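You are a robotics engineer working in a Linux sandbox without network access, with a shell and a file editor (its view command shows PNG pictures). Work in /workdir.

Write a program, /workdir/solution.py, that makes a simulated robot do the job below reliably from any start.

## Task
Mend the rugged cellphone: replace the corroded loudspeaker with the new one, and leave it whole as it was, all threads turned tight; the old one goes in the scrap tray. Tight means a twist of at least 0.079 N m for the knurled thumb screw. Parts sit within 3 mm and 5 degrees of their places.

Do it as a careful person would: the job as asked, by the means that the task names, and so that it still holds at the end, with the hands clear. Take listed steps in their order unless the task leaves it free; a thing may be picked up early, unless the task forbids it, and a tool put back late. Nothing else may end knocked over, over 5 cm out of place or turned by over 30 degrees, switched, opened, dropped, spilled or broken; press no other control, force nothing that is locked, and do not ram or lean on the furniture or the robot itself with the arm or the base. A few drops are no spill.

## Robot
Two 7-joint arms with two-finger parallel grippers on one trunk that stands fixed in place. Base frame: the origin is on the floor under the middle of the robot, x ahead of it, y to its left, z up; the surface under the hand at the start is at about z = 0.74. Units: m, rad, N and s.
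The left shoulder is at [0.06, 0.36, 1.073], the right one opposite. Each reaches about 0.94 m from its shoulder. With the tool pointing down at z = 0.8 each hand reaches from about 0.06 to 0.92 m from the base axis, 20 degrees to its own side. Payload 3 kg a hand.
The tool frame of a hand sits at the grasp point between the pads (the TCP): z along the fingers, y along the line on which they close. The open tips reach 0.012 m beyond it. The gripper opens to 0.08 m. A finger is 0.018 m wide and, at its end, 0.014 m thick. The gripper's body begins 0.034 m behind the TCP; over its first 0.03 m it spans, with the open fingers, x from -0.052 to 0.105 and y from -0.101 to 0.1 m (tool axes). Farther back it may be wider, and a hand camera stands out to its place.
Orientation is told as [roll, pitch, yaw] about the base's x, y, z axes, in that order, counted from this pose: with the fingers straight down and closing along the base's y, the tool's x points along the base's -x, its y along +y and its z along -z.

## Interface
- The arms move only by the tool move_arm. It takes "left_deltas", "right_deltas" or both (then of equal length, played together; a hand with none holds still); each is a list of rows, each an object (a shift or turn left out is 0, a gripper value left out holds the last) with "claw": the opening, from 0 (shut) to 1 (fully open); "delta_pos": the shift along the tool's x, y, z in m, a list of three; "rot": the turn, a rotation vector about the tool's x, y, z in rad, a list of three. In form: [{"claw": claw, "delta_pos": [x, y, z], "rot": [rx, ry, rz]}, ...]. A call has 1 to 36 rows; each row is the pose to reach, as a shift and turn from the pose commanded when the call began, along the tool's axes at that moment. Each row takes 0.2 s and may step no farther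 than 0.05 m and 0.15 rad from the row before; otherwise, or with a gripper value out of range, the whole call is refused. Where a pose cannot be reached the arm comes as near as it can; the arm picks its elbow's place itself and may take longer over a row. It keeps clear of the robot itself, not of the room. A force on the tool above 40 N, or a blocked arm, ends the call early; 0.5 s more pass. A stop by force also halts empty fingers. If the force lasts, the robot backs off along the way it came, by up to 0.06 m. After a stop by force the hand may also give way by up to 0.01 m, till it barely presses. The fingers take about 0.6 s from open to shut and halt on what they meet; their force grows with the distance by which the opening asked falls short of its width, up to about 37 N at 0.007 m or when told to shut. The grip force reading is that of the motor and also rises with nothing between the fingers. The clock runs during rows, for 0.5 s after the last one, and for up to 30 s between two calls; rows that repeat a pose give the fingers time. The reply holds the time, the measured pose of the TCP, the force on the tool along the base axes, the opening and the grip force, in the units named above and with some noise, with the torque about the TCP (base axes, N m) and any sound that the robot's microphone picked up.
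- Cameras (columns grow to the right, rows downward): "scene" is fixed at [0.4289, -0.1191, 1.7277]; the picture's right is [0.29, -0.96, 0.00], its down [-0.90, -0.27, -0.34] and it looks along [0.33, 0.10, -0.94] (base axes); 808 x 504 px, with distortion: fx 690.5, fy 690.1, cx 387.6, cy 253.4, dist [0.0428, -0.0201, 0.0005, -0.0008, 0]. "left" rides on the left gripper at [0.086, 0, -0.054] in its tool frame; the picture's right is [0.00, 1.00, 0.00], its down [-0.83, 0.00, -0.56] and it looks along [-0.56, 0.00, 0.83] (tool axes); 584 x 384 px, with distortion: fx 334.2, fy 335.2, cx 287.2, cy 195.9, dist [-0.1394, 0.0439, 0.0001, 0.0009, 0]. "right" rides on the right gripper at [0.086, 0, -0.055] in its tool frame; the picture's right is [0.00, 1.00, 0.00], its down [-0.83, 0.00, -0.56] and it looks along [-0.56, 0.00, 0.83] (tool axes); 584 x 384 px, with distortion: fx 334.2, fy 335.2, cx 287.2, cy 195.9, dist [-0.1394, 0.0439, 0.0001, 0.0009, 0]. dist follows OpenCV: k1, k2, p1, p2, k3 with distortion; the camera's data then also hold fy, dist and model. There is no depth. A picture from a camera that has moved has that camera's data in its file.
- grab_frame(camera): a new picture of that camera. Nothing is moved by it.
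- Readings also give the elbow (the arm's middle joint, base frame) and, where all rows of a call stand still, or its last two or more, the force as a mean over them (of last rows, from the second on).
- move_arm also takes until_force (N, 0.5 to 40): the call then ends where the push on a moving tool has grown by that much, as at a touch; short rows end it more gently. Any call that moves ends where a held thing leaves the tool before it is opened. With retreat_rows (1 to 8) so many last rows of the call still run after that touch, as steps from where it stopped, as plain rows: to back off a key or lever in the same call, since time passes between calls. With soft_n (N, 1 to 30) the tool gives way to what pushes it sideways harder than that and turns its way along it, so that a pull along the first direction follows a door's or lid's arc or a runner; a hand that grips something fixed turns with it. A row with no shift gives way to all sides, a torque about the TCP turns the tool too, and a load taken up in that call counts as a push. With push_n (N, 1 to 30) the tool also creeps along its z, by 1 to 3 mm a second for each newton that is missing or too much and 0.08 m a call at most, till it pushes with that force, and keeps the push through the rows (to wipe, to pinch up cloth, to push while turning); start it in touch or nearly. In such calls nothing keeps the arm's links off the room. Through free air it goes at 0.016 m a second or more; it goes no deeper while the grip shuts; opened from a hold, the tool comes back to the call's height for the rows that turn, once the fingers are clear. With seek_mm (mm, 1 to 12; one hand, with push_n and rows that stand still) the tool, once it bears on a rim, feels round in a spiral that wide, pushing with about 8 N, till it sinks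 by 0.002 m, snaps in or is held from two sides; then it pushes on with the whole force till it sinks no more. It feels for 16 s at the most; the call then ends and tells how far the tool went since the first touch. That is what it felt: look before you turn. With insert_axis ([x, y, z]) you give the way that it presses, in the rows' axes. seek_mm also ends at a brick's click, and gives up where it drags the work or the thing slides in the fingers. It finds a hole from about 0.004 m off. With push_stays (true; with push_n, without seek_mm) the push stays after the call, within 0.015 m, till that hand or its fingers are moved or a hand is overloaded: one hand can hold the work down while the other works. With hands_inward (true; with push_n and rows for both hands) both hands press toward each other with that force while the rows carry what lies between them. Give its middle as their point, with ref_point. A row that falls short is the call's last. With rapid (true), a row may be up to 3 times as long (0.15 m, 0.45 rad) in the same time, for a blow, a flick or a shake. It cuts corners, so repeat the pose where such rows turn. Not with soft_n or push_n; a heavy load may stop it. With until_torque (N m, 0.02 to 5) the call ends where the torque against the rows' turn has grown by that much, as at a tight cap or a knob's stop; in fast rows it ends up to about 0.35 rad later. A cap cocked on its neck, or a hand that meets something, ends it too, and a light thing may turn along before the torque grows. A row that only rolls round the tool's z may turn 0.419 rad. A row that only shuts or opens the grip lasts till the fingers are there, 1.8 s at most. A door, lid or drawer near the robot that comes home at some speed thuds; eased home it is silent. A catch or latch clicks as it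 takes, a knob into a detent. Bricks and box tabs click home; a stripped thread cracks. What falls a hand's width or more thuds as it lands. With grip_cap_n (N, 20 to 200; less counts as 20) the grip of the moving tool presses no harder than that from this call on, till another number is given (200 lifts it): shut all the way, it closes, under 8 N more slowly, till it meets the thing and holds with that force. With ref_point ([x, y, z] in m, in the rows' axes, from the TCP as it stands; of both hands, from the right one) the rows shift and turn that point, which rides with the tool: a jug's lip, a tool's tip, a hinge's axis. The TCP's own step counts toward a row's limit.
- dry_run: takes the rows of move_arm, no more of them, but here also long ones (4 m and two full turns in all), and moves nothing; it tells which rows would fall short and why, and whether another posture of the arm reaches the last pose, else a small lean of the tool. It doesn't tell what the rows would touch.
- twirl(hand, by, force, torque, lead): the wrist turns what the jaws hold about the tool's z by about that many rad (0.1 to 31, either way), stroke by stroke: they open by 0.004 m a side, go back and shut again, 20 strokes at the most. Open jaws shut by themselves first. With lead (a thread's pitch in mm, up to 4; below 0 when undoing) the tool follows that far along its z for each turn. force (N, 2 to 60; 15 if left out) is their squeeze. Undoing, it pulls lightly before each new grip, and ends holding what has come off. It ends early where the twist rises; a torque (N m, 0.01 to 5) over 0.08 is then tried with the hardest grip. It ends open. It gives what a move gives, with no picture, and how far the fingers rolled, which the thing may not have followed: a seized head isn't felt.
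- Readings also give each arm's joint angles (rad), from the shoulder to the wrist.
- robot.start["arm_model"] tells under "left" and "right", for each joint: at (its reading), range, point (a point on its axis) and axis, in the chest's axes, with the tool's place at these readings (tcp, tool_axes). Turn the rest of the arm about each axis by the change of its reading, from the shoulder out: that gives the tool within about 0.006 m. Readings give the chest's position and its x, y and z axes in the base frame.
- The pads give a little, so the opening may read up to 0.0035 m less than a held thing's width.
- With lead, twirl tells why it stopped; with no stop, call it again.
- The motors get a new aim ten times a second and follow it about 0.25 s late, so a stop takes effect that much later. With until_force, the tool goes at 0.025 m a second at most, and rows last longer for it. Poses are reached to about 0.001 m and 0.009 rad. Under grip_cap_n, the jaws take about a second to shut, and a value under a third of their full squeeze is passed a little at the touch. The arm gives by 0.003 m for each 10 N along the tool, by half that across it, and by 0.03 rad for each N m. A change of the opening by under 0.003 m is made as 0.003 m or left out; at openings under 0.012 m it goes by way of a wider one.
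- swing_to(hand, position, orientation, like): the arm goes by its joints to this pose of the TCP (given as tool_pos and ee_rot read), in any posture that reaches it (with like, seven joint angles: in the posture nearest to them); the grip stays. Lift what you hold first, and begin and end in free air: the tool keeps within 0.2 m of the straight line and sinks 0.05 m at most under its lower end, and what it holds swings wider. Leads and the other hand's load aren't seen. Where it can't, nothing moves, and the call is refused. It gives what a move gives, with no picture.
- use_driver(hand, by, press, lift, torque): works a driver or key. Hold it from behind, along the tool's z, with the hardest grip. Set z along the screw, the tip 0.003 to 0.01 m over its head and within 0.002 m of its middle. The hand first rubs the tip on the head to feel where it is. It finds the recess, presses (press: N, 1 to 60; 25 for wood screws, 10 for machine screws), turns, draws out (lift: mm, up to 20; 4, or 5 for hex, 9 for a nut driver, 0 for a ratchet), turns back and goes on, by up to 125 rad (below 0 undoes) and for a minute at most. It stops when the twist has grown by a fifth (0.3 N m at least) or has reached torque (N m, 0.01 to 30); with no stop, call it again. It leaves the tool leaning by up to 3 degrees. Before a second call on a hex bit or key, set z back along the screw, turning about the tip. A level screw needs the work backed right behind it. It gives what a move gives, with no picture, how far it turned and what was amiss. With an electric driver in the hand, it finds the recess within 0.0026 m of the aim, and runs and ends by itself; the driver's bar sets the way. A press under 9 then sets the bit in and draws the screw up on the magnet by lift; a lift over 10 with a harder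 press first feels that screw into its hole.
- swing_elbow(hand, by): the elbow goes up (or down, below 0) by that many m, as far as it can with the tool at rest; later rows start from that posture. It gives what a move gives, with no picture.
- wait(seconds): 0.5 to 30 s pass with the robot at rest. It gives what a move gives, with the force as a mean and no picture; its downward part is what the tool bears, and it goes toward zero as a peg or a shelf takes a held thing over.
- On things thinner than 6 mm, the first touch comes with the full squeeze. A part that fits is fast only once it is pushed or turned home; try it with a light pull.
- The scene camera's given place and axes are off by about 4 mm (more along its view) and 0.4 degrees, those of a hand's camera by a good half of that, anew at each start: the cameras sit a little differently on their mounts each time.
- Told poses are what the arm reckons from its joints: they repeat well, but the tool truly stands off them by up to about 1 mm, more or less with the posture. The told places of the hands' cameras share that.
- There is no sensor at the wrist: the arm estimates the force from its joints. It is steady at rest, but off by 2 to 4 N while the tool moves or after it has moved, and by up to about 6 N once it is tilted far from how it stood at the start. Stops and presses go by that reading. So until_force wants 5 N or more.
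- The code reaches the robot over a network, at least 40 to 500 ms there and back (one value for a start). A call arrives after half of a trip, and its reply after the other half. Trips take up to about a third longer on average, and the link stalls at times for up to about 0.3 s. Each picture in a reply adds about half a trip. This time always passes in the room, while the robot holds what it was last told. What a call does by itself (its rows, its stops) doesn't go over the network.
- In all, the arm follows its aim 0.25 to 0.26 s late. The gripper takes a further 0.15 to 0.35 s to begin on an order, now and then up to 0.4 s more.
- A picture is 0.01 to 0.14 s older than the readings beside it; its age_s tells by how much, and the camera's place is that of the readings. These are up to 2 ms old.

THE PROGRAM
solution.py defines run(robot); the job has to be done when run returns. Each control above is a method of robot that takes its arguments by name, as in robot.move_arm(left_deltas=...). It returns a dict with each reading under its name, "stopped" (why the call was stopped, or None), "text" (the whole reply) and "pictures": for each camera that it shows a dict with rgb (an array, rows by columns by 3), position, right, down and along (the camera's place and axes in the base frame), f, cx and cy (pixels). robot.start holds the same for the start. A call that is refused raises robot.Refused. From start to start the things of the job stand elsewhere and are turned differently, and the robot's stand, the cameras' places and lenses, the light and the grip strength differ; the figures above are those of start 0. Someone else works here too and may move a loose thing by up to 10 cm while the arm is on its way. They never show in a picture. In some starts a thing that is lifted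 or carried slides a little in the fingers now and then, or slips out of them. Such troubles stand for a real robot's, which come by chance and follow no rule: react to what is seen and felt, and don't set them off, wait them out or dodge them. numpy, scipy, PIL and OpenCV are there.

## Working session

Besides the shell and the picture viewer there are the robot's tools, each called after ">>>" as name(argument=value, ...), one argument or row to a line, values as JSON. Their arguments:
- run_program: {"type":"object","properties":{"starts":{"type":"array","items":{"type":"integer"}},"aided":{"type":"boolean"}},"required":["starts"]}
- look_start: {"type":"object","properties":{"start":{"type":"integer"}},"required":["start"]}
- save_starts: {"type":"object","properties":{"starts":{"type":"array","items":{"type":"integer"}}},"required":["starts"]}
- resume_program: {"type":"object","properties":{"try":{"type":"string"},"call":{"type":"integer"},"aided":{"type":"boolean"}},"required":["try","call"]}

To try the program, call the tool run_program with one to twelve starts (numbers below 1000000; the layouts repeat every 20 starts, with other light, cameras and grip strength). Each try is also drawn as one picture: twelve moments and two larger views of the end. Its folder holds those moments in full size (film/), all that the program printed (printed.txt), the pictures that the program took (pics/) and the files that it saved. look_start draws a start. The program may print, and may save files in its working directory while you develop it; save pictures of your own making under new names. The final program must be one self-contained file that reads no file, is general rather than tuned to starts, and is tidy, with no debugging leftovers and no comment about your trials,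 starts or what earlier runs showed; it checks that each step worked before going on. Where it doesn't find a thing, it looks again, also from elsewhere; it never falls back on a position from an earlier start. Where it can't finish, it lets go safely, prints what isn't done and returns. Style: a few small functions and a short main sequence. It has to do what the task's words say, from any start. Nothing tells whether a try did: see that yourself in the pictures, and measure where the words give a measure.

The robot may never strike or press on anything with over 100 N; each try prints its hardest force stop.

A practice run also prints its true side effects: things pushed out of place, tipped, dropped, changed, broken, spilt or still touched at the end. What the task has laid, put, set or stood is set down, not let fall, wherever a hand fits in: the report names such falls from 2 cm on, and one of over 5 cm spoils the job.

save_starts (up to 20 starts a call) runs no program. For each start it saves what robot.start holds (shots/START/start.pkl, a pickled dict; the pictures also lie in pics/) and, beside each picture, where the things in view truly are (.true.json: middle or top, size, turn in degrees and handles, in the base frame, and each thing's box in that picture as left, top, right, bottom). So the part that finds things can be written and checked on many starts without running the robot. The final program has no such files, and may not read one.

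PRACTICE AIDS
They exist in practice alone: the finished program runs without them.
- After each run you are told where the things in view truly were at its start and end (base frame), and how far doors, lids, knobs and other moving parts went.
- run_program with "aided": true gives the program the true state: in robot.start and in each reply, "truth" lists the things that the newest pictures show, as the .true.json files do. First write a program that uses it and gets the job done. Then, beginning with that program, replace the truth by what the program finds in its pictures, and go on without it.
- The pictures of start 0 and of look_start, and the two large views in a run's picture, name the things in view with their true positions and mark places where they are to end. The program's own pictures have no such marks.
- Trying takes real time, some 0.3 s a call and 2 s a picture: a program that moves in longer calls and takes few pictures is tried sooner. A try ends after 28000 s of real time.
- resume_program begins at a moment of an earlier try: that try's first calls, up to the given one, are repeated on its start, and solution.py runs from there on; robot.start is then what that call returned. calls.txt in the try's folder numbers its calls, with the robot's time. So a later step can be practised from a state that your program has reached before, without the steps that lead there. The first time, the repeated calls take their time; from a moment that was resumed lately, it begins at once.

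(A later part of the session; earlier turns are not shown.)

```bash
cd /workdir; sed -n 1,340p dev/sol.py
```

```text
"""Replace the loudspeaker of a rugged cellphone, looking with the two hand cameras.

Poses are 4x4 matrices in the base frame. A part's pose lies in the middle of its top face,
z up, x along the phone; a hand's pose is its TCP, z up along the fingers, y across the jaws.
"""
from collections import namedtuple

import cv2
import numpy as np
from scipy.spatial.transform import Rotation

MM = 0.001
TABLE = 0.74
TIPS = 0.0125      # from the TCP to the ends of the fingers
CLEAR = 0.055      # above the table: over everything that lies on it, bar the leaflet
REACH = 0.79       # from the shoulder, with the fingers straight down
ALONG = -np.pi / 2  # the yaw at which the phone is first looked for
PITCH = 0.8        # of the thumb screws, in mm
TRIES = 4
FLIP = np.diag([-1.0, 1.0, -1.0, 1.0])


class Stuck(Exception):
    """A step can't be finished."""


class Slipped(Exception):
    """The held part has left the fingers."""


# ---------------------------------------------------------------- geometry

def pose(x=0.0, y=0.0, z=0.0, yaw=0.0, pitch=0.0, roll=0.0):
    m = np.eye(4)
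    m[:3, :3] = Rotation.from_euler('xyz', [roll, pitch, yaw]).as_matrix()
    m[:3, 3] = x, y, z
    return m


def numbers(m):
    return np.r_[m[:3, 3], Rotation.from_matrix(m[:3, :3]).as_euler('xyz')[::-1]]


def nudge(m, step):
    """The pose shifted by step[:3] and turned by step[3:], in its own axes."""
    change = np.eye(4)
    change[:3, :3] = Rotation.from_rotvec(step[3:]).as_matrix()
    change[:3, 3] = step[:3]
    return m @ change


def offset(a, b):
    """The step that nudges a to b."""
    change = np.linalg.inv(a) @ b
    return np.r_[change[:3, 3], Rotation.from_matrix(change[:3, :3]).as_rotvec()]


def place(at, points):
    return points @ at[:3, :3].T + at[:3, 3]


def raised(m, by):
    return pose(z=by) @ m


def at_height(m, z):
    return raised(m, z - m[2, 3])


def level(m):
    return pose(*numbers(m)[:4])


def apart(a, b):
    return np.linalg.norm(a[:2, 3] - b[:2, 3])


def wrap(angle, period=2 * np.pi):
    return (angle + period / 2) % period - period / 2


# ---------------------------------------------------------------- what the parts look like

LIGHT = np.array([1.0, 0.0, 0.0])
DARK = -np.array([0.5, 0.7, 0.0])
GOLD = np.array([0.7, 0.0, -0.7])
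RED = np.array([0.7, -0.7, 0.0])
STEEL = np.array([0.2, -0.2, 0.8])


def spaced(count):
    count = int(round(count))
    return (np.arange(count) + 0.5) / max(count, 1) * 2 - 1


def edge(tone, long, wide, corner=0.0, x=0.0, y=0.0, z=0.0, foot=None, gap=2.0, keep=None):
    """Points round a rounded rectangle (mm), as rows of: place, inward normal, change of colour
    on going in, and height of the foot of its wall."""
    half = [long / 2 - corner, wide / 2 - corner]
    rows = []
    for side in range(4):
        c, s = np.cos(side * np.pi / 2), np.sin(side * np.pi / 2)
        out, along = half[side % 2], half[1 - side % 2]
        local = [(out + corner, t * along, 0.0) for t in spaced(2 * along / gap)]
        local += [(out + corner * np.cos(t), along + corner * np.sin(t), t)
                  for t in (spaced(corner * np.pi / 2 / gap) + 1) * np.pi / 4]
        rows += [(x + c * u - s * v, y + s * u + c * v, t + side * np.pi / 2) for u, v, t in local]
    return np.array([[u * MM, v * MM, z * MM, -np.cos(t), -np.sin(t), 0, *tone, (z if foot is None else foot) * MM]
                     for u, v, t in rows if keep is None or keep(u, v)])


def ring(tone, size, **where):
    return edge(tone, size, size, size / 2, gap=size / 5, **where)


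# height: of the top over the foot; least: the share of its edges that has to be seen;
# twin: the turn after which it looks the same; width: between the jaws; rise: of the TCP over the top in a grip
Part = namedtuple('Part', 'name model height least twin width rise', defaults=(2 * np.pi, 0.0, 0.0))

SHELL = Part('rear shell', np.vstack(
    [edge(DARK, 33.9, 39.9, 4, x=-6), ring(DARK, 10.7, x=-35), edge(GOLD, 127.2, 57.2, 9, foot=-20, gap=8)]
    + [edge(DARK, 1.65, 22, x=x, gap=5.4) for x in (21, 25, 29, 33, 37)]), 0.020, 0.6, width=0.058, rise=-0.002)
BATTERY = Part('battery', np.vstack(
    [edge(LIGHT, 44.3, 35.35, x=4.2)] + [edge(GOLD, 5.8, 5.15, x=-23.7, y=y, keep=lambda u, v: u > -26)
                                         for y in (-8, 0, 8)]), 0.008, 0.7, width=0.038, rise=0.006)
FRAME = Part('inner frame', np.vstack(
    [edge(LIGHT, 94.7, 46.8, gap=2.5, keep=lambda u, v: abs(u) > 34), ring(DARK, 4.4, x=-40.7),
     edge(GOLD, 6, 24, x=-30.9, z=4, foot=0, gap=1.5, keep=lambda u, v: u < -31.4)]
    + [edge(DARK, 1.1, 18, x=x, gap=6) for x in (34.6, 37.1)]), 0.002, 0.6, width=0.047, rise=0.010)
NEW = Part('new loudspeaker', np.vstack(
    [edge(DARK, 12.6, 19.6, 3, gap=1.2), edge(LIGHT, 7.4, 12.2, 1.7, gap=1.2)]), 0.007, 0.7, np.pi, 0.028, 0.009)
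OLD = Part('corroded loudspeaker', edge(LIGHT, 20, 28, 2, gap=1.2), 0.007, 0.7, np.pi, 0.028, 0.009)
SCRAP = OLD._replace(model=edge(-RED, 20, 28, 2, foot=-7, gap=1.2), least=0.55)
SCREW = Part('thumb screw', ring(STEEL, 16.2, z=-0.6), 0.010, 0.7, 0.001, 0.016, 0.0035)
POSTS = Part('open phone', np.vstack([ring(GOLD, 9.45, x=x) for x in (-55.3, 55.3)]), 0.0385, 0.7, np.pi)
POCKET = Part('speaker pocket', np.vstack(
    [edge(GOLD, 3.4, 5.4, y=y, gap=1) for y in (-6, 6)] + [edge(DARK, 23.2, 31.4, z=3, foot=0)]), 0.021, 0.65, np.pi)
STAND = Part('screw stand', edge(DARK, 35.8, 89.7, foot=-2, gap=3), 0.002, 0.75, np.pi)
TRAY = Part('scrap tray', edge(RED, 85.5, 111, 8, z=-2, foot=-18.5, gap=5), 0.022, 0.55, np.pi)
REST = Part('spare part rest', edge(LIGHT, 70, 70, 8, gap=4), 0.003, 0.75, np.pi / 2)

# how far a fit may move a pose (m, rad): lying flat, lying anyhow, between the jaws
FLAT = np.array([1, 1, 1e-6, 1e-5, 1e-5, 1])
LOOSE = np.array([1, 1, 0.005, 0.05, 0.05, 1])
HELD = np.array([0.005, 0.001, 0.002, 0.005, 0.02, 0.01])


# ---------------------------------------------------------------- seeing

class Look:
    """One picture of a hand camera."""

    def __init__(self, picture, hand, mount):
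        self.lens, self.hand, self.camera = picture, hand, hand @ mount
        self.rgb = cv2.GaussianBlur(picture['rgb'].astype(np.float32), (0, 0), 0.6)

    def pixels(self, points, camera=None):
        camera = self.camera if camera is None else camera
        ahead = (points - camera[:3, 3]) @ camera[:3, :3]
        x, y = (np.clip(ahead[..., k] / np.maximum(ahead[..., 2], MM), -2, 2) for k in (0, 1))
        k1, k2, p1, p2, k3 = self.lens['dist']
        r = x * x + y * y
        grow = 1 + r * (k1 + r * (k2 + r * k3))
        u = x * grow + 2 * p1 * x * y + p2 * (r + 2 * x * x)
        v = y * grow + 2 * p2 * x * y + p1 * (r + 2 * y * y)
        return np.stack([self.lens['f'] * u + self.lens['cx'], self.lens['fy'] * v + self.lens['cy']], -1)

    def inside(self, uv):
        return np.all((uv > 3) & (uv < np.array(self.rgb.shape[1::-1]) - 4), -1)

    def colours(self, uv, rgb=None):
        return cv2.remap(self.rgb if rgb is None else rgb, uv.astype(np.float32), None, cv2.INTER_CUBIC,
                         borderMode=cv2.BORDER_REPLICATE)

    def pixel_size(self, at):
        return np.linalg.norm(self.camera[:3, 3] - at[:3, 3]) / self.lens['f']

    def top_view(self, at, cells, cell):
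        """The plane of a pose seen from above (rows along its x), and which cells are in the picture."""
        x, y = np.mgrid[-cells:cells + 1, -cells:cells + 1] * cell
        uv = self.pixels(place(at, np.dstack([x, y, 0 * x])))
        soft = cv2.GaussianBlur(self.rgb, (0, 0), 0.5 * cell / self.pixel_size(at))
        return self.colours(uv, soft), self.inside(uv)

    def outline(self, model, at):
        """The model's points as the camera sees them: a wall that faces it ends at its foot."""
        points = model[:, :3].copy()
        eye = place(np.linalg.inv(at), self.camera[:3, 3])
        facing = np.sum((eye - points) * model[:, 3:6], 1) < 0
        points[facing, 2] = model[facing, 9]
        return points

    def edges(self, model, at, reach):
        """Pairs each point of the model with the best edge within so many pixels.
        Gives the points, their edges' pixels and normals, and how many points are in the picture."""
        points = self.outline(model, at)
        uv = self.pixels(place(at, points))
        along = self.pixels(place(at, points + np.cross(model[:, 3:6], [0, 0, 1e-4]))) - uv
        inward = self.pixels(place(at, points + 1e-4 * model[:, 3:6])) - uv
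        normal = along[:, ::-1] * [1, -1] / (np.linalg.norm(along, axis=1)[:, None] + 1e-9)
        normal *= np.sign(np.sum(normal * inward, 1))[:, None]
        steps = np.arange(-reach - 1, reach + 1.1, 0.5)
        colours = self.colours(uv[:, None] + steps[:, None] * normal[:, None])
        profile = np.einsum('nsc,nc->ns', colours, model[:, 6:9])
        slope = (profile[:, 2:] - profile[:, :-2]) / (colours.mean((1, 2))[:, None] + 15)
        peak = (slope[:, 1:-1] >= slope[:, 2:]) & (slope[:, 1:-1] > slope[:, :-2])
        best = np.argmax(slope[:, 1:-1] * peak / (1 + (steps[2:-2] / reach) ** 2), 1)
        each = np.arange(len(model))
        before, top, after = (slope[each, best + k] for k in range(3))
        shift = steps[best + 2] + 0.25 * (after - before) / np.maximum(2 * top - before - after, 1e-6)
        seen = self.inside(uv)
        good = seen & peak[each, best] & (top > 0.04)
        return points[good], (uv + shift[:, None] * normal)[good], normal[good], seen.sum()

    def misses(self, edges, at, camera=None):
        points, uv, normal, _ = edges
        return np.sum((self.pixels(place(at, points), camera) - uv) * normal, 1)

    def match(self, part, at):
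        """The share of the part's edges that the picture shows where they belong."""
        edges = self.edges(part.model, at, 2)
        return np.sum(np.abs(self.misses(edges, at)) < 1) / max(edges[3], 0.6 * len(part.model))


def solve(misses, step, give, reach):
    """Least squares that heeds stray edges little and keeps the step to about `give`."""
    for _ in range(3):
        miss = misses(step)
        weight = 1 / np.hypot(1, miss / max(0.4, reach / 4))
        slopes = np.array([misses(step + 1e-6 * unit) - miss for unit in np.eye(len(step))]) * 1e6
        step = step - np.linalg.lstsq(np.vstack([(slopes * weight).T, np.diag(1 / give)]),
                                      np.r_[miss * weight, step / give], rcond=None)[0]
    return step


def fit(looks, part, guess, give, reach=8):
    """Pulls the part's model onto the pictures' edges; gives its pose and how well it matches."""
    step = np.zeros(6)
    for pixels in (reach, reach * 0.6, 3, 2):
        edges = [(look, look.edges(part.model, nudge(guess, step), pixels)) for look in looks]
        step = solve(lambda x: np.concatenate([look.misses(each, nudge(guess, x)) for look, each in edges]),
                     step, give, pixels)
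    at = nudge(guess, step) @ pose(yaw=wrap(step[5], part.twin) - step[5])
    return at, np.mean([look.match(part, at) for look in looks])


def candidates(look, part, near, spread, turn, count=3):
    """The level poses within a distance and a turn of a pose at which the picture is most like the part."""
    size = np.linalg.norm(part.model[:, :2], axis=1).max()
    cell = max(size / 22, look.pixel_size(near), spread / 200)
    border = int(size / cell * 1.3) + 2
    top, seen = look.top_view(near, int(spread / cell) + border, cell)
    top = np.log(np.maximum(cv2.GaussianBlur(top, (0, 0), 0.7), 0) + 20)
    field = np.dstack(np.gradient(top, axis=(0, 1)))
    field *= seen[..., None] / (np.linalg.norm(field, axis=2, keepdims=True) + 0.05)
    eye = place(np.linalg.inv(near), look.camera[:3, 3])
    turn = min(turn, part.twin / 2)
    yaws = turn * spaced(max(1, 2 * turn * size / cell / 1.5))
    best, best_yaw = -np.inf, 0.0
    for yaw in yaws:
        points = place(pose(yaw=yaw), look.outline(part.model, near @ pose(yaw=yaw)))
        points = eye + (points - eye) * (eye[2] / (eye[2] - points[:, 2:]))
        normals = place(pose(yaw=yaw), part.model[:, 3:6])[:, :2]
        stamp = np.zeros((2 * border + 1, 2 * border + 1, 6), np.float32)
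        cells = np.clip(np.round(points[:, :2] / cell).astype(int) + border, 0, 2 * border)
        np.add.at(stamp, tuple(cells.T), (normals[:, :, None] * part.model[:, None, 6:9]).reshape(-1, 6))
        score = cv2.matchTemplate(field.astype(np.float32), stamp, cv2.TM_CCORR)
        best_yaw = np.where(score > best, yaw, best_yaw)
        best = np.maximum(score, best)
    for _ in range(count):
        row, column = np.unravel_index(np.argmax(best), best.shape)
        middle = len(best) // 2
        yield near @ pose((row - middle) * cell, (column - middle) * cell, 0, best_yaw[row, column]), cell
        cv2.circle(best, (int(column), int(row)), max(2, border // 3), -1e9, -1)


def search(look, part, near, spread, turn=np.pi):
    """The poses near a pose at which a picture shows the part, the likeliest first."""
    found = [fit([look], part, at, FLAT, 3 + 2 * cell / look.pixel_size(at))
             for at, cell in candidates(look, part, level(near), spread, turn)]
    found.append(fit([look], part, level(near), FLAT))
    return [at for at, match in sorted(found, key=lambda each: -each[1]) if match > 0.45]


def free_spot(look, part, near, hands):
    """The nearest pose on bare table that leaves room for the part and the fingers."""
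    cell, cells = 0.004, 80
    middle = pose(near[0, 3], near[1, 3], TABLE)
    top, seen = look.top_view(middle, cells, cell)
    tint = np.log(np.maximum(top, 0) + 10)
    tint -= np.median(tint[seen], 0)
    shade = tint.mean(2)
    bare = seen & (np.abs(tint - shade[..., None]).max(2) < 0.1) & (np.abs(shade) < 0.5)
    room = cv2.distanceTransform(np.pad(bare, 1).astype(np.uint8), cv2.DIST_L2, 5)[1:-1, 1:-1] * cell
    needed = max(np.abs(part.model[:, 0]).max(), part.width / 2 + 0.022) + 0.016
    steps = (np.argwhere(room > needed) - cells) * cell
    spots = [pose(*(near[:2, 3] + step), TABLE + part.height, numbers(near)[3])
             for step in sorted(steps, key=np.linalg.norm) if step[0] <= 0]
    for spot in spots:
        if all(hand.strain(spot) == 0 for hand in hands):
            return spot
    raise Stuck(f'there is no room to lay the {part.name} down')


# ---------------------------------------------------------------- moving

class Hand:
    """One arm with its camera. Rows count from the pose last told, so that is kept as `aim`."""

    def __init__(self, robot, side):
        self.robot, self.side, self.sign, self.load = robot, side, {'left': 1, 'right': -1}[side], None
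        self.read(robot.start)
        self.aim = self.at
        self.shoulder = np.add(robot.start['chest position'], robot.start['arm_model'][side]['point'][0])
        self.wrist_middle = np.mean(robot.start['arm_model'][side]['range'][6])
        picture, camera = robot.start['pictures'][side], np.eye(4)
        camera[:3] = np.transpose([picture[key] for key in ('right', 'down', 'along', 'position')])
        self.mount = nudge(np.eye(4), offset(self.at, camera))

    def read(self, reply):
        self.at = pose(*reply[self.side + '_tool_pos'], *reply[self.side + '_ee_rot'][::-1])
        self.width, self.stopped = reply[self.side + '_width'], reply['stopped']
        self.wrist, self.twist = reply[self.side + '_joint angles'][6], reply[self.side + '_torque'][2]

    def bearing(self, at):
        return np.arctan2(*(at[:3, 3] - self.shoulder)[1::-1])

    def strain(self, at):
        """How far a place lies beyond reach with the fingers straight down."""
        return max(0.0, np.linalg.norm((at[:3, 3] - self.shoulder)[:2]) - REACH)

    def easy_yaw(self, at):
        """The yaw at which the wrist would stand in the middle of its range at that place."""
        return (numbers(self.aim)[3] - self.sign * (self.wrist - self.wrist_middle)
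                + self.bearing(at) - self.bearing(self.aim))

    def facing(self, at):
        """The two wrists are mirror images: the right hand takes things the other way round."""
        return at if self.side == 'left' else at @ pose(yaw=np.pi)
```

```bash
cd /workdir; sed -n 340,720p dev/sol.py
```

```text
    def leaning(self, at):
        """The pose with the fingers leaning outward as far as is needed to reach it."""
        out, lean = self.bearing(at), np.eye(4)
        lean[:3, 3] = at[:3, 3]
        return lean @ pose(yaw=out, pitch=-5 * self.strain(at)) @ pose(yaw=-out) @ np.linalg.inv(lean) @ at

    def over(self, at):
        """The pose high enough for the fingers and their load to pass over everything."""
        below = max(TIPS, self.load.rise + self.load.height if self.load else 0)
        return at_height(at, max(at[2, 3], TABLE + CLEAR + below))

    def play(self, path, opening=None, **options):
        steps = [offset(self.aim @ FLIP, at @ FLIP).tolist() for at in path]
        rows = [dict(delta_pos=step[:3], rot=step[3:]) for step in steps]
        if opening is not None:
            rows[0]['claw'] = min(opening / 0.08, 1.0)
        self.read(self.robot.move_arm(**{self.side + '_deltas': rows}, **options))
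        self.aim = self.at if self.stopped else path[-1]
        if self.load and self.width < self.load.width / 2:
            self.load = None
            raise Slipped

    def move(self, goal, opening=None, step=0.04, settle=0, **options):
        """Goes straight to a pose, turning the way round that the wrist allows."""
        start, end, middle = numbers(self.aim), numbers(goal), self.easy_yaw(goal)
        end[3] = middle + wrap(end[3] - middle)
        rows = max(np.linalg.norm((end - start)[:3]) / step, np.linalg.norm((end - start)[3:]) / 0.12)
        path = [pose(*each) for each in np.linspace(start, end, int(rows) + 2)[1:]] + [goal] * settle
        for first in range(0, len(path), 25):
            self.play(path[first:first + 25], opening, **options)
            if self.stopped and options:
                return
            if self.stopped:
                raise Stuck(f'the {self.side} arm was stopped: {self.stopped}')
        if settle:
            miss = offset(goal, self.at)
            self.aim = nudge(goal, miss / 2 if np.linalg.norm(miss[:3]) < 0.002 else miss)

    def lower(self, goal, force=6):
        """Goes down gently to a pose, or as far as it can; gives the height that is left."""
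        self.move(goal, step=0.002, until_force=force)
        if self.stopped:
            self.aim = at_height(goal, self.at[2, 3])
        return self.at[2, 3] - goal[2, 3]

    def rise(self):
        self.move(self.over(self.aim), step=0.006, until_force=20)
        if self.stopped:
            raise Stuck(f'the {self.side} hand is caught')

    def jaws(self, opening):
        self.load = None
        self.play([self.aim], opening)

    def twirl(self, axis, **options):
        """Turns what the jaws hold; if it ends open, the hand is set back on the axis."""
        self.read(self.robot.twirl(hand=self.side, **options))
        self.aim, reason = self.at, self.stopped
        if self.width > SCREW.width + 0.003:
            self.play([pose(*axis[:2, 3], *numbers(self.at)[2:4])])
        return reason

    def look(self, view, opening=None):
        self.move(view, opening, settle=2)
        return Look(self.robot.grab_frame(camera=self.side)['pictures'][self.side], self.at, self.mount)

    def view(self, at, height):
        """The pose at that height over a place from which the camera has it in sight."""
        back = min(0.0, 0.054 - 0.6 * height)
        return self.leaning(self.over(self.facing(level(at)) @ pose(back, 0, height)))

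    def retire(self):
        self.move(pose(0.45, self.sign * 0.4, TABLE + 0.26), 0.08)


def calibrate(hand, shell):
    """Finds how the camera truly sits on the hand, from views of the shell from all sides."""
    easy = hand.easy_yaw(shell)
    views = [(1, 0.0, 0.16), (1, 0.07, 0.06), (1, -0.07, 0.06), (2, 0.0, 0.045), (0, 0.0, 0.045), (-1, 0.0, 0.08),
             (-2, 0.0, 0.045)]
    looks = [hand.look(hand.leaning(pose(*shell[:3, 3], easy + hand.sign * yaw) @ pose(0, aside, up)), 0.08)
             for yaw, aside, up in views]
    found = search(looks[0], SHELL, shell, 0.03, 0.2)
    shell, step = found[0] if found else shell, np.zeros(12)
    give = np.r_[FLAT, [0.01] * 3, [0.004] * 3]
    for pixels in (20, 12, 7, 4, 2, 2):
        model = SHELL.model if pixels < 5 else SHELL.model[SHELL.model[:, 0] < 0.015]
        edges = [(look, look.edges(model, nudge(shell, step[:6]), pixels)) for look in looks]
        step = solve(lambda x: np.concatenate([
            look.misses(each, nudge(shell, x[:6]), look.hand @ nudge(hand.mount, x[6:])) for look, each in edges]),
            step, give, pixels)
        for look in looks:
            look.camera = look.hand @ nudge(hand.mount, step[6:])
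    if np.median([look.match(SHELL, nudge(shell, step[:6])) for look in looks]) < 0.6:
        raise Stuck(f'the pictures of the {hand.side} camera make no sense')
    hand.mount = nudge(hand.mount, step[6:])


def measure(hand, part, near):
    """The pose of a part that lies about there, from two close looks; or None."""
    view = hand.view(near, 0.045)
    aside = hand.look(view @ pose(0, -np.copysign(0.04, view[0, 1]), 0.02), None if hand.load else 0.08)
    for at in search(aside, part, near, 0.02, 0.3)[:1]:
        looks = [aside, hand.look(hand.view(at, 0.045))]
        at, match = fit(looks, part, at, LOOSE)
        if match > part.least:
            if at[2, 2] > np.cos(0.05):
                top = near[2, 3] if abs(at[2, 3] - near[2, 3]) < 0.0015 else at[2, 3]
                at, _ = fit(looks, part, at_height(level(at), top), FLAT, 4)
            return at
    return None


def find(hand, part, near):
    """Measures a part where it is thought to be, or else looks for it from higher up and other sides."""
    at = measure(hand, part, near)
    if at is not None:
        return at
    for height, spread, yaw in ((0.14, 0.13, 0.0), (0.14, 0.13, 0.8), (0.28, 0.3, 0.0), (0.28, 0.3, -0.8)):
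        look = hand.look(hand.view(near @ pose(yaw=yaw), height))
        for guess in search(look, part, near, spread):
            at = measure(hand, part, guess)
            if at is not None:
                return at
    raise Stuck(f'the {part.name} is nowhere to be seen')


def grasp(hand, part, at):
    """Shuts the jaws on a part; tells whether they hold it."""
    grip = hand.leaning(hand.facing(at) @ pose(z=part.rise))
    grip = at_height(grip, max(grip[2, 3], TABLE + TIPS))
    hand.move(hand.over(grip), part.width + 0.014, settle=1)
    if hand.lower(grip, 8) < 0.002:
        hand.jaws(0.0)
    if abs(hand.width + 0.001 - part.width) < 0.002:
        return True
    let_go(hand, part)
    return False


def let_go(hand, part):
    hand.jaws(part.width + 0.014)
    hand.rise()


def held(hand, part, grip, view):
    """The part's pose in the hand, as seen when the hand is at the view."""
    look = hand.look(view)
    at, match = fit([look], part, look.hand @ grip, HELD)
    return grip


def put(hand, part, grip, goal):
    """Lowers the held part into its place, feeling for it if it lands on a rim."""
    grip = held(hand, part, grip, hand.over(hand.leaning(goal @ np.linalg.inv(grip))))
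    down = hand.leaning(goal @ np.linalg.inv(grip))
    hand.move(at_height(down, hand.aim[2, 3] - 0.003))
    left = hand.lower(raised(down, -0.004)) - 0.004
    if left > 0.0015:
        hand.play([hand.aim] * 3, push_n=8, seek_mm=3)
        hand.aim = hand.at
    let_go(hand, part)


def undo(hand, at):
    """Turns the gripped screw till it comes off its thread."""
    for _ in range(8):
        hand.twirl(at, by=-31, force=20, lead=-PITCH)
        if hand.width < SCREW.width + 0.003:
            return
    raise Stuck('a thumb screw does not come off')


def tighten(hand, at):
    """Turns the gripped screw down and then tight."""
    for _ in range(8):
        if hand.twirl(at, by=31, force=15, lead=PITCH, torque=0.1):
            break
    else:
        raise Stuck('a thumb screw does not take')
    hand.rise()


# ---------------------------------------------------------------- the job

# mark: the thing by which the place is found (None: the base); at: the part's pose on it; play: in m
Seat = namedtuple('Seat', 'mark at play', defaults=(0.0015,))


class Bench:
    """The two hands, and where each thing was last seen."""

    def __init__(self, robot):
        self.hands = Hand(robot, 'left'), Hand(robot, 'right')
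        self.working, self.seen = None, {}

    def use(self, hand):
        if self.working not in (None, hand):
            self.working.retire()
        self.working = hand
        return hand

    def hand_for(self, *places):
        return self.use(min(self.hands, key=lambda hand: max(map(hand.strain, places))))

    def find(self, hand, part):
        self.seen[part.name] = find(hand, part, self.seen[part.name])
        return self.seen[part.name]

    def where(self, seat):
        return seat.at if seat.mark is None else self.seen[seat.mark.name] @ seat.at

    def survey(self):
        """Finds the things from high up, and learns each camera on the closed phone."""
        left, right = self.hands
        for hand, y, parts in ((right, -0.1, {'tray': (TRAY, TRAY.height, ALONG), 'rest': (REST, REST.height, ALONG)}),
                               (left, 0.2, {'stand': (STAND, STAND.height, 0.0), 'shell': (SHELL, 0.041, ALONG)})):
            look = self.use(hand).look(pose(0.5, hand.sign * 0.22, TABLE + 0.33))
            for part, top, yaw in parts.values():
                near = pose(0.65, y, TABLE + top, yaw)
                self.seen[part.name] = (search(look, part, near, 0.3) + [near])[0]
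        for hand in (right, left):
            calibrate(self.use(hand), self.seen[SHELL.name])
        phone = self.find(left, SHELL)
        for part, seat in ((POSTS, pose(z=-0.0025)), (FRAME, pose(z=-0.011)), (BATTERY, pose(z=-0.0025)),
                           (POCKET, pose(0.027, 0, -0.020)), (OLD, pose(0.027, 0, -0.013))):
            self.seen[part.name] = phone @ seat
        self.seen[NEW.name] = pose(*self.seen[REST.name][:2, 3], TABLE + 0.019, ALONG)

    def bring(self, part, seat, threaded=False, there=None):
        """Takes a part from where it lies and sets it into a seat."""
        hand = self.hand_for(self.seen[part.name], self.where(seat))
        if seat.mark and seat.mark.name not in (STAND.name, TRAY.name):
            self.find(hand, seat.mark)
        at = self.find(hand, part)
        for _ in range(TRIES):
            try:
                if grasp(hand, part, at):
                    if threaded:
                        undo(hand, at)
                        at, threaded = at_height(hand.at, at[2, 3] + 0.009), False
                    x, _, z, _, pitch, _ = numbers(np.linalg.inv(hand.at) @ at)
                    grip = pose(x, 0, z) @ hand.facing(pose(pitch=pitch))
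                    hand.load = part
                    hand.rise()
                    if seat.mark and seat.mark.name in (STAND.name, TRAY.name):
                        self.find(hand, seat.mark)
                    put(hand, part, grip, self.where(seat))
                    self.seen[part.name] = self.where(seat)
            except Slipped:
                hand.rise()
                self.seen[part.name] = at_height(level(hand.at @ grip), TABLE + part.height)
            at = self.find(hand, there or part)
            miss = offset(self.where(seat), at)
            if np.linalg.norm(miss[:3]) < seat.play and np.linalg.norm(miss[3:]) < 30 * seat.play:
                return
        raise Stuck(f'the {part.name} does not get to its place')

    def lay_aside(self, part, hands):
        at = self.seen[part.name]
        hand = self.hand_for(at)
        phone = self.seen[POSTS.name]
        look = hand.look(pose(phone[0, 3] - 0.17, phone[1, 3], TABLE + 0.32))
        self.bring(part, Seat(None, free_spot(look, part, phone, hands), 0.03))


    def unscrew(self, screw, hole, socket):
        self.seen[screw.name] = raised(self.where(hole), -0.005)
        self.bring(screw, socket, threaded=True)

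    def screw_in(self, screw, hole):
        self.bring(screw, hole)
        at = self.seen[screw.name]
        if grasp(self.working, screw, at):
            tighten(self.working, at)

    def fit_speaker(self):
        if all(hand.strain(self.seen[NEW.name]) + hand.strain(self.seen[POCKET.name]) for hand in self.hands):
            self.lay_aside(NEW, self.hands)
        self.bring(NEW, Seat(POCKET, pose(z=0.007)))


def plan(bench):
    """The steps of the job: what each one is, and the call that does it."""
    screws = [(SCREW._replace(name=f'{end} thumb screw'), Seat(SHELL, pose(-0.055 * way, 0, 0.015, -ALONG), 0.003),
               Seat(STAND, pose(0, 0.025 * way, 0.021), 0.004)) for end, way in (('upper', 1), ('lower', -1))]
    stack = [(SHELL, Seat(POSTS, pose(z=0.0025))), (BATTERY, Seat(FRAME, pose(z=0.0085))),
             (FRAME, Seat(POSTS, pose(z=-0.0085)))]
    return ([('find the things', bench.survey)]
            + [(f'take out the {screw.name}', bench.unscrew, screw, hole, socket) for screw, hole, socket in screws]
            + [(f'take off the {part.name}', bench.lay_aside, part, bench.hands[:1]) for part, _ in stack]
            + [('scrap the old loudspeaker', bench.bring, OLD, Seat(TRAY, pose(z=-0.011), 0.02), False, SCRAP),
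               ('fit the new loudspeaker', bench.fit_speaker)]
            + [(f'put back the {part.name}', bench.bring, part, seat) for part, seat in reversed(stack)]
            + [(f'turn the {screw.name} tight', bench.screw_in, screw, hole) for screw, hole, _ in screws])


def run(robot):
    bench = Bench(robot)
    steps = plan(bench)
    try:
        while steps:
            _, step, *arguments = steps[0]
            step(*arguments)
            steps.pop(0)
    except (Stuck, robot.Refused) as trouble:
        print(f'Stopped, as {trouble}. Not done:', '; '.join(step[0] for step in steps))
    for hand in bench.hands:
        if hand.load:
            part = hand.load
            hand.lower(at_height(hand.aim, TABLE + TIPS))
            let_go(hand, part)
        hand.retire()
```

```bash
cd /workdir; cat dev/hook.py dev/ed.py dev/res.py dev/lk.py dev/mf.py
```

```text
# ======================================================================== development hook
import pickle, time, json, os, traceback
np.set_printoptions(suppress=True, linewidth=250, precision=1, floatmode='fixed')
LOG = open('log.txt', 'w')
DEV = dict(calls=0, looks=0, truth=None, t=0, bench=None)
def log(*a): print(f"{DEV['calls']:4d} {DEV['t']:7.1f}", *a, file=LOG, flush=True)
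def show(m): n = numbers(m); return np.r_[n[:3] * 1000, np.degrees(n[3:])]
def small(s): return np.r_[s[:3] * 1000, np.degrees(s[3:])]
KEYS = {'rear shell': 'shell', 'battery': 'battery', 'inner frame': 'frame', 'new loudspeaker': 'new loud', 'corroded loudspeaker': 'corroded',
        'open phone': 'rugged', 'speaker pocket': 'rugged', 'screw stand': 'screw stand', 'scrap tray': 'scrap tray', 'spare part rest': 'part rest'}
def true_of(part, near):
    T = [t for t in DEV['truth'] or [] if KEYS.get(part.name, 'thumb') in t['name'] and 'centre' in t]
    if not T: return None
    t = min(T, key=lambda t: np.linalg.norm(np.array(t['centre'][:2]) - near[:2, 3]))
    return [round(v * 1000) for v in t['centre']] + [t['yaw'], t['tilt']]
START = None
class Spy:
    def __init__(s, robot): s.robot, s.start, s.Refused = robot, {**(pickle.loads(__import__('base64').b64decode(START)) if START else {}), **{k: v for k, v in robot.start.items() if v or k != 'pictures'}}, robot.Refused
    def __getattr__(s, name):
        def call(**kw):
            r = getattr(s.robot, name)(**kw); DEV['calls'] += 1
            if r.get('truth'): DEV['truth'] = r['truth']['things'] if isinstance(r['truth'], dict) else r['truth']
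            if name == 'grab_frame': return r
            DEV['t'] = r['time_s']
            h = kw.get('hand') or ('left' if 'right_deltas' not in kw else 'right')
            rows = kw.get(h + '_deltas', [])
            extra = [l[:150] for l in r['text'].split('\n') if not l.startswith(('left_', 'right_', 'chest', 'time_s', 'left joints', 'right joints')) and 'by as much as was asked' not in l]
            log('   ', name[:5], h[0], len(rows), {k: v for k, v in kw.items() if 'deltas' not in k and k != 'hand'} or '', np.r_[np.array(r[h + '_tool_pos']) * 1000, np.degrees(r[h + '_ee_rot'][::-1])],
                'F', np.array(r[h + '_force']), 'Tz', r[h + '_torque'][2], 'w', r[h + '_width'], 'g', r[h + '_grasp_force'], 'STOP' if r['stopped'] else '', extra or '')
            return r
        return call
_look = Hand.look
def look_(self, view, opening=None):
    l = _look(self, view, opening); DEV['looks'] += 1; l.n = DEV['looks']
    p = dict(l.lens); p['rgb'] = cv2.imencode('.png', p['rgb'])[1]
    pickle.dump(dict(pic=p, hand=l.hand, mount=self.mount, truth=DEV['truth'], side=self.side, load=self.load and self.load.name), open(f'L{l.n:03d}.pkl', 'wb'))
    return l
Hand.look = look_
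_fit = fit
def fit(looks, part, guess, give, reach=8):
    at, match = _fit(looks, part, guess, give, reach)
    if len(looks) > 1 or give is HELD:
        kind = 'HELD' if give is HELD else 'FLAT' if give is FLAT else 'LOOSE'
        log('  fit', kind, part.name, [l.n for l in looks], show(at), round(float(match), 2), 'step', small(offset(guess, at)), 'true', true_of(part, at))
        DEV.setdefault('fits', []).append(dict(kind=kind, part=part.name, looks=[l.n for l in looks], at=at, match=match, guess=guess))
        pickle.dump(DEV['fits'], open('fits.pkl', 'wb'))
    return at, match
_calibrate = calibrate
def calibrate(hand, shell):
    m = hand.mount; _calibrate(hand, shell); log('calibrated', hand.side, small(offset(m, hand.mount)))
_put = put
def put(hand, part, grip, goal):
    log('put', part.name, 'grip', show(grip), 'goal', show(goal)); r = _put(hand, part, grip, goal); log('put done, true', true_of(part, goal)); return r
RESUME = None; LAST = None
_plan = plan
def plan(bench):
    DEV['bench'] = bench; steps = list(enumerate(_plan(bench)))
    if RESUME:
        import base64; st = pickle.loads(base64.b64decode(RESUME))
        bench.seen = st['seen']; steps = steps[st['step']:]; DEV['calls'] = st['calls']
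        for h, m, a in zip(bench.hands, st['mounts'], st['aims']):
            h.mount, h.aim = m, a
            if h.side == st['working']: bench.working = h
    def wrapped(k, text, f, args):
        def go():
            log('=== step', k, text)
            pickle.dump(dict(step=k, calls=DEV['calls'], seen=bench.seen, mounts=[h.mount for h in bench.hands], aims=[h.aim for h in bench.hands], working=bench.working and bench.working.side), open(f"state{k}.pkl", 'wb'))
            f(*args)
        return text, go
    return [wrapped(k, s[0], s[1], s[2:]) for k, s in steps if LAST is None or k <= LAST]
_run = run
def run(robot):
    t0 = time.process_time()
    try: _run(Spy(robot))
    except Exception:
        log(traceback.format_exc()); print(traceback.format_exc()[-600:])
    log('end; cpu', time.process_time() - t0); print('calls', DEV['calls'], 'looks', DEV['looks'], 't', DEV['t'])
s = open('/workdir/dev/sol.py').read()
def rep(a, b, n=1):
    global s
    assert s.count(a) == n, (s.count(a), a)
    s = s.replace(a, b)
def between(a, b, new):
    global s
    i = s.index(a); j = s.index(b, i) if b else len(s)
    s = s[:i] + new + s[j:]
def save(extra=''):
    open('/workdir/dev/sol.py', 'w').write(s)
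    open('/workdir/solution.py', 'w').write(s + open('/workdir/dev/hook.py').read() + extra)
"""res.py RUN STEP [LAST] [extra.py]: make solution.py for resume_program"""
import sys, pickle, base64
run, k = sys.argv[1], sys.argv[2]
raw = open(f'/workdir/runs/{run}/state{k}.pkl', 'rb').read(); st = pickle.loads(raw)
s0 = pickle.load(open('/workdir/shots/0/start.pkl', 'rb'))
start = dict(arm_model=s0['arm_model'], pictures={h: {k: v for k, v in s0['pictures'][h].items() if k != 'rgb'} for h in ('left', 'right')})
out = open('/workdir/dev/sol.py').read() + open('/workdir/dev/hook.py').read()
out += f"\nRESUME = {base64.b64encode(raw)!r}\nSTART = {base64.b64encode(pickle.dumps(start))!r}\n"
for a in sys.argv[3:]: out += open(a).read() if a.endswith('.py') else f'LAST = {a}\n'
open('/workdir/solution.py', 'w').write(out); print('resume', run, 'call', st['calls'])
import sys; sys.path.insert(0, '/workdir/dev')
import pickle, importlib, sol
from sol import *
np.set_printoptions(suppress=True, linewidth=250, precision=2, floatmode='fixed')
def show(m): n = numbers(m); return np.r_[n[:3] * 1000, np.degrees(n[3:])]
def small(s): return np.r_[s[:3] * 1000, np.degrees(s[3:])]
def get(run, n):
    d = pickle.load(open(f'/workdir/runs/{run}/L{n:03d}.pkl', 'rb')); p = dict(d['pic']); p['rgb'] = cv2.imdecode(p['rgb'], 1)
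    l = Look(p, d['hand'], d['mount']); l.d = d; l.n = n; return l
def fits(run): return pickle.load(open(f'/workdir/runs/{run}/fits.pkl', 'rb'))
def draw(l, part=None, at=None, size=420, gamma=0.8):
    im = l.lens['rgb']
    if part is None: c = np.array([292, 192.]); half = 292
    else:
        uv = l.pixels(place(at, l.outline(part.model, at))); c = (uv.max(0) + uv.min(0)) / 2; half = max((uv.max(0) - uv.min(0)).max() * 0.6, 35)
    k = size / 2 / half
    out = cv2.warpAffine(((im / 255.) ** gamma * 255).astype(np.uint8), np.array([[k, 0, size / 2 - k * c[0]], [0, k, size / 2 - k * c[1]]]), (size, size), flags=cv2.INTER_CUBIC)[:, :, ::-1].copy()
    if part is not None:
        for p in (uv - c) * k + size / 2: cv2.circle(out, (int(p[0] * 8), int(p[1] * 8)), 10, (255, 0, 255), -1, cv2.LINE_AA, 3)
        for p in (l.edges(part.model, at, 2)[1] - c) * k + size / 2: cv2.circle(out, (int(p[0] * 8), int(p[1] * 8)), 8, (0, 255, 0), -1, cv2.LINE_AA, 3)
    cv2.putText(out, str(l.n), (4, 14), 0, 0.5, (255, 0, 255), 1)
    return out
def sheet(ims, cols, out='/workdir/dev/a.png'):
    ims = list(ims)
    while len(ims) % cols: ims.append(0 * ims[0])
    cv2.imwrite(out, np.vstack([np.hstack(ims[i:i + cols]) for i in range(0, len(ims), cols)]))
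def raw(run, ns, cols=4, scale=0.7, out='/workdir/dev/a.png'):
    ims = []
    for n in ns:
        i = cv2.resize(get(run, n).lens['rgb'][:, :, ::-1], None, fx=scale, fy=scale, interpolation=cv2.INTER_AREA).copy(); cv2.putText(i, str(n), (4, 14), 0, 0.5, (255, 0, 255), 1); ims.append(i)
    sheet(ims, cols, out)
if __name__ == '__main__': raw(sys.argv[1], [int(a) for a in sys.argv[2:]])
def old(run, tag, mount):
    d = pickle.load(open(f'/workdir/runs/{run}/{tag}.pkl', 'rb')); t = np.eye(4); t[:3, :3] = d['R']; t[:3, 3] = d['p']
    l = Look(d['pic'], t @ FLIP, mount); l.n = run[:3] + tag; l.d = d; return l
from lk import *
from scipy.optimize import least_squares
def refine(make, p0, groups, free=None, give=FLAT, verbose=True):
    """make(p)->model; groups: list of (looks, pose)"""
    p = np.array(p0, float); free = list(range(len(p))) if free is None else free
    ats = [g[1] for g in groups]; use = [k for k in range(6) if give[k] > 1e-4]
    for reach in (5, 3, 2, 2, 2):
        M = make(p); rowsJ, rowsR, rowsG = [], [], []
        D = []
        for k in free:
            for e in (1e-4, -1e-4):
                q = p.copy(); q[k] += e; Mq = make(q)
                if len(Mq) == len(M): break
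            D.append((Mq, e))
        A, b = [], []
        for gi, (looks, _) in enumerate(groups):
            for l in looks:
                E = l.edges(M, ats[gi], reach); O = l.outline(M, ats[gi])
                if not len(E[0]): continue
                idx = np.argmin(np.linalg.norm(E[0][:, None] - O[None], axis=2), 1)
                r = l.misses(E, ats[gi]); w = 1 / np.hypot(1, r / max(0.4, reach / 4))
                J = np.zeros((len(r), len(free) + len(use) * len(groups)))
                for j, (Mq, e) in enumerate(D):
                    Oq = Mq[:, :3].copy(); foot = O[:, 2] != M[:, 2]; Oq[foot, 2] = Mq[foot, 9]
                    J[:, j] = (l.misses((Oq[idx],) + E[1:], ats[gi]) - r) / e
                for j, k in enumerate(use): J[:, len(free) + len(use) * gi + j] = (l.misses(E, nudge(ats[gi], np.eye(6)[k] * 1e-6)) - r) / 1e-6
                A.append(J * w[:, None]); b.append(r * w)
        prior = np.diag(np.r_[[0.1] * len(free), np.tile(1 / give[use], len(groups))])
        A = np.vstack(A + [prior]); b = np.concatenate(b + [np.zeros(len(prior))])
        x = -np.linalg.lstsq(A, b, rcond=None)[0]; p[free] += x[:len(free)]
        for gi in range(len(groups)):
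            s = np.zeros(6); s[use] = x[len(free) + len(use) * gi:][:len(use)]; ats[gi] = nudge(ats[gi], s)
    part = Part('x', make(p), 0)
    if verbose:
        print('params', p, '+-', 0.3 * np.sqrt(np.diag(np.linalg.inv(A.T @ A)))[:len(free)])
        for (looks, at0), at in zip(groups, ats): print('   ', [l.n for l in looks], show(at), 'moved', small(offset(at0, at))[[0, 1, 2, 5]], np.array([l.match(part, at) for l in looks]), 'loose', small(offset(at, fit(looks, part, at, LOOSE, 4)[0]))[2:5])
    return p, ats, part
```

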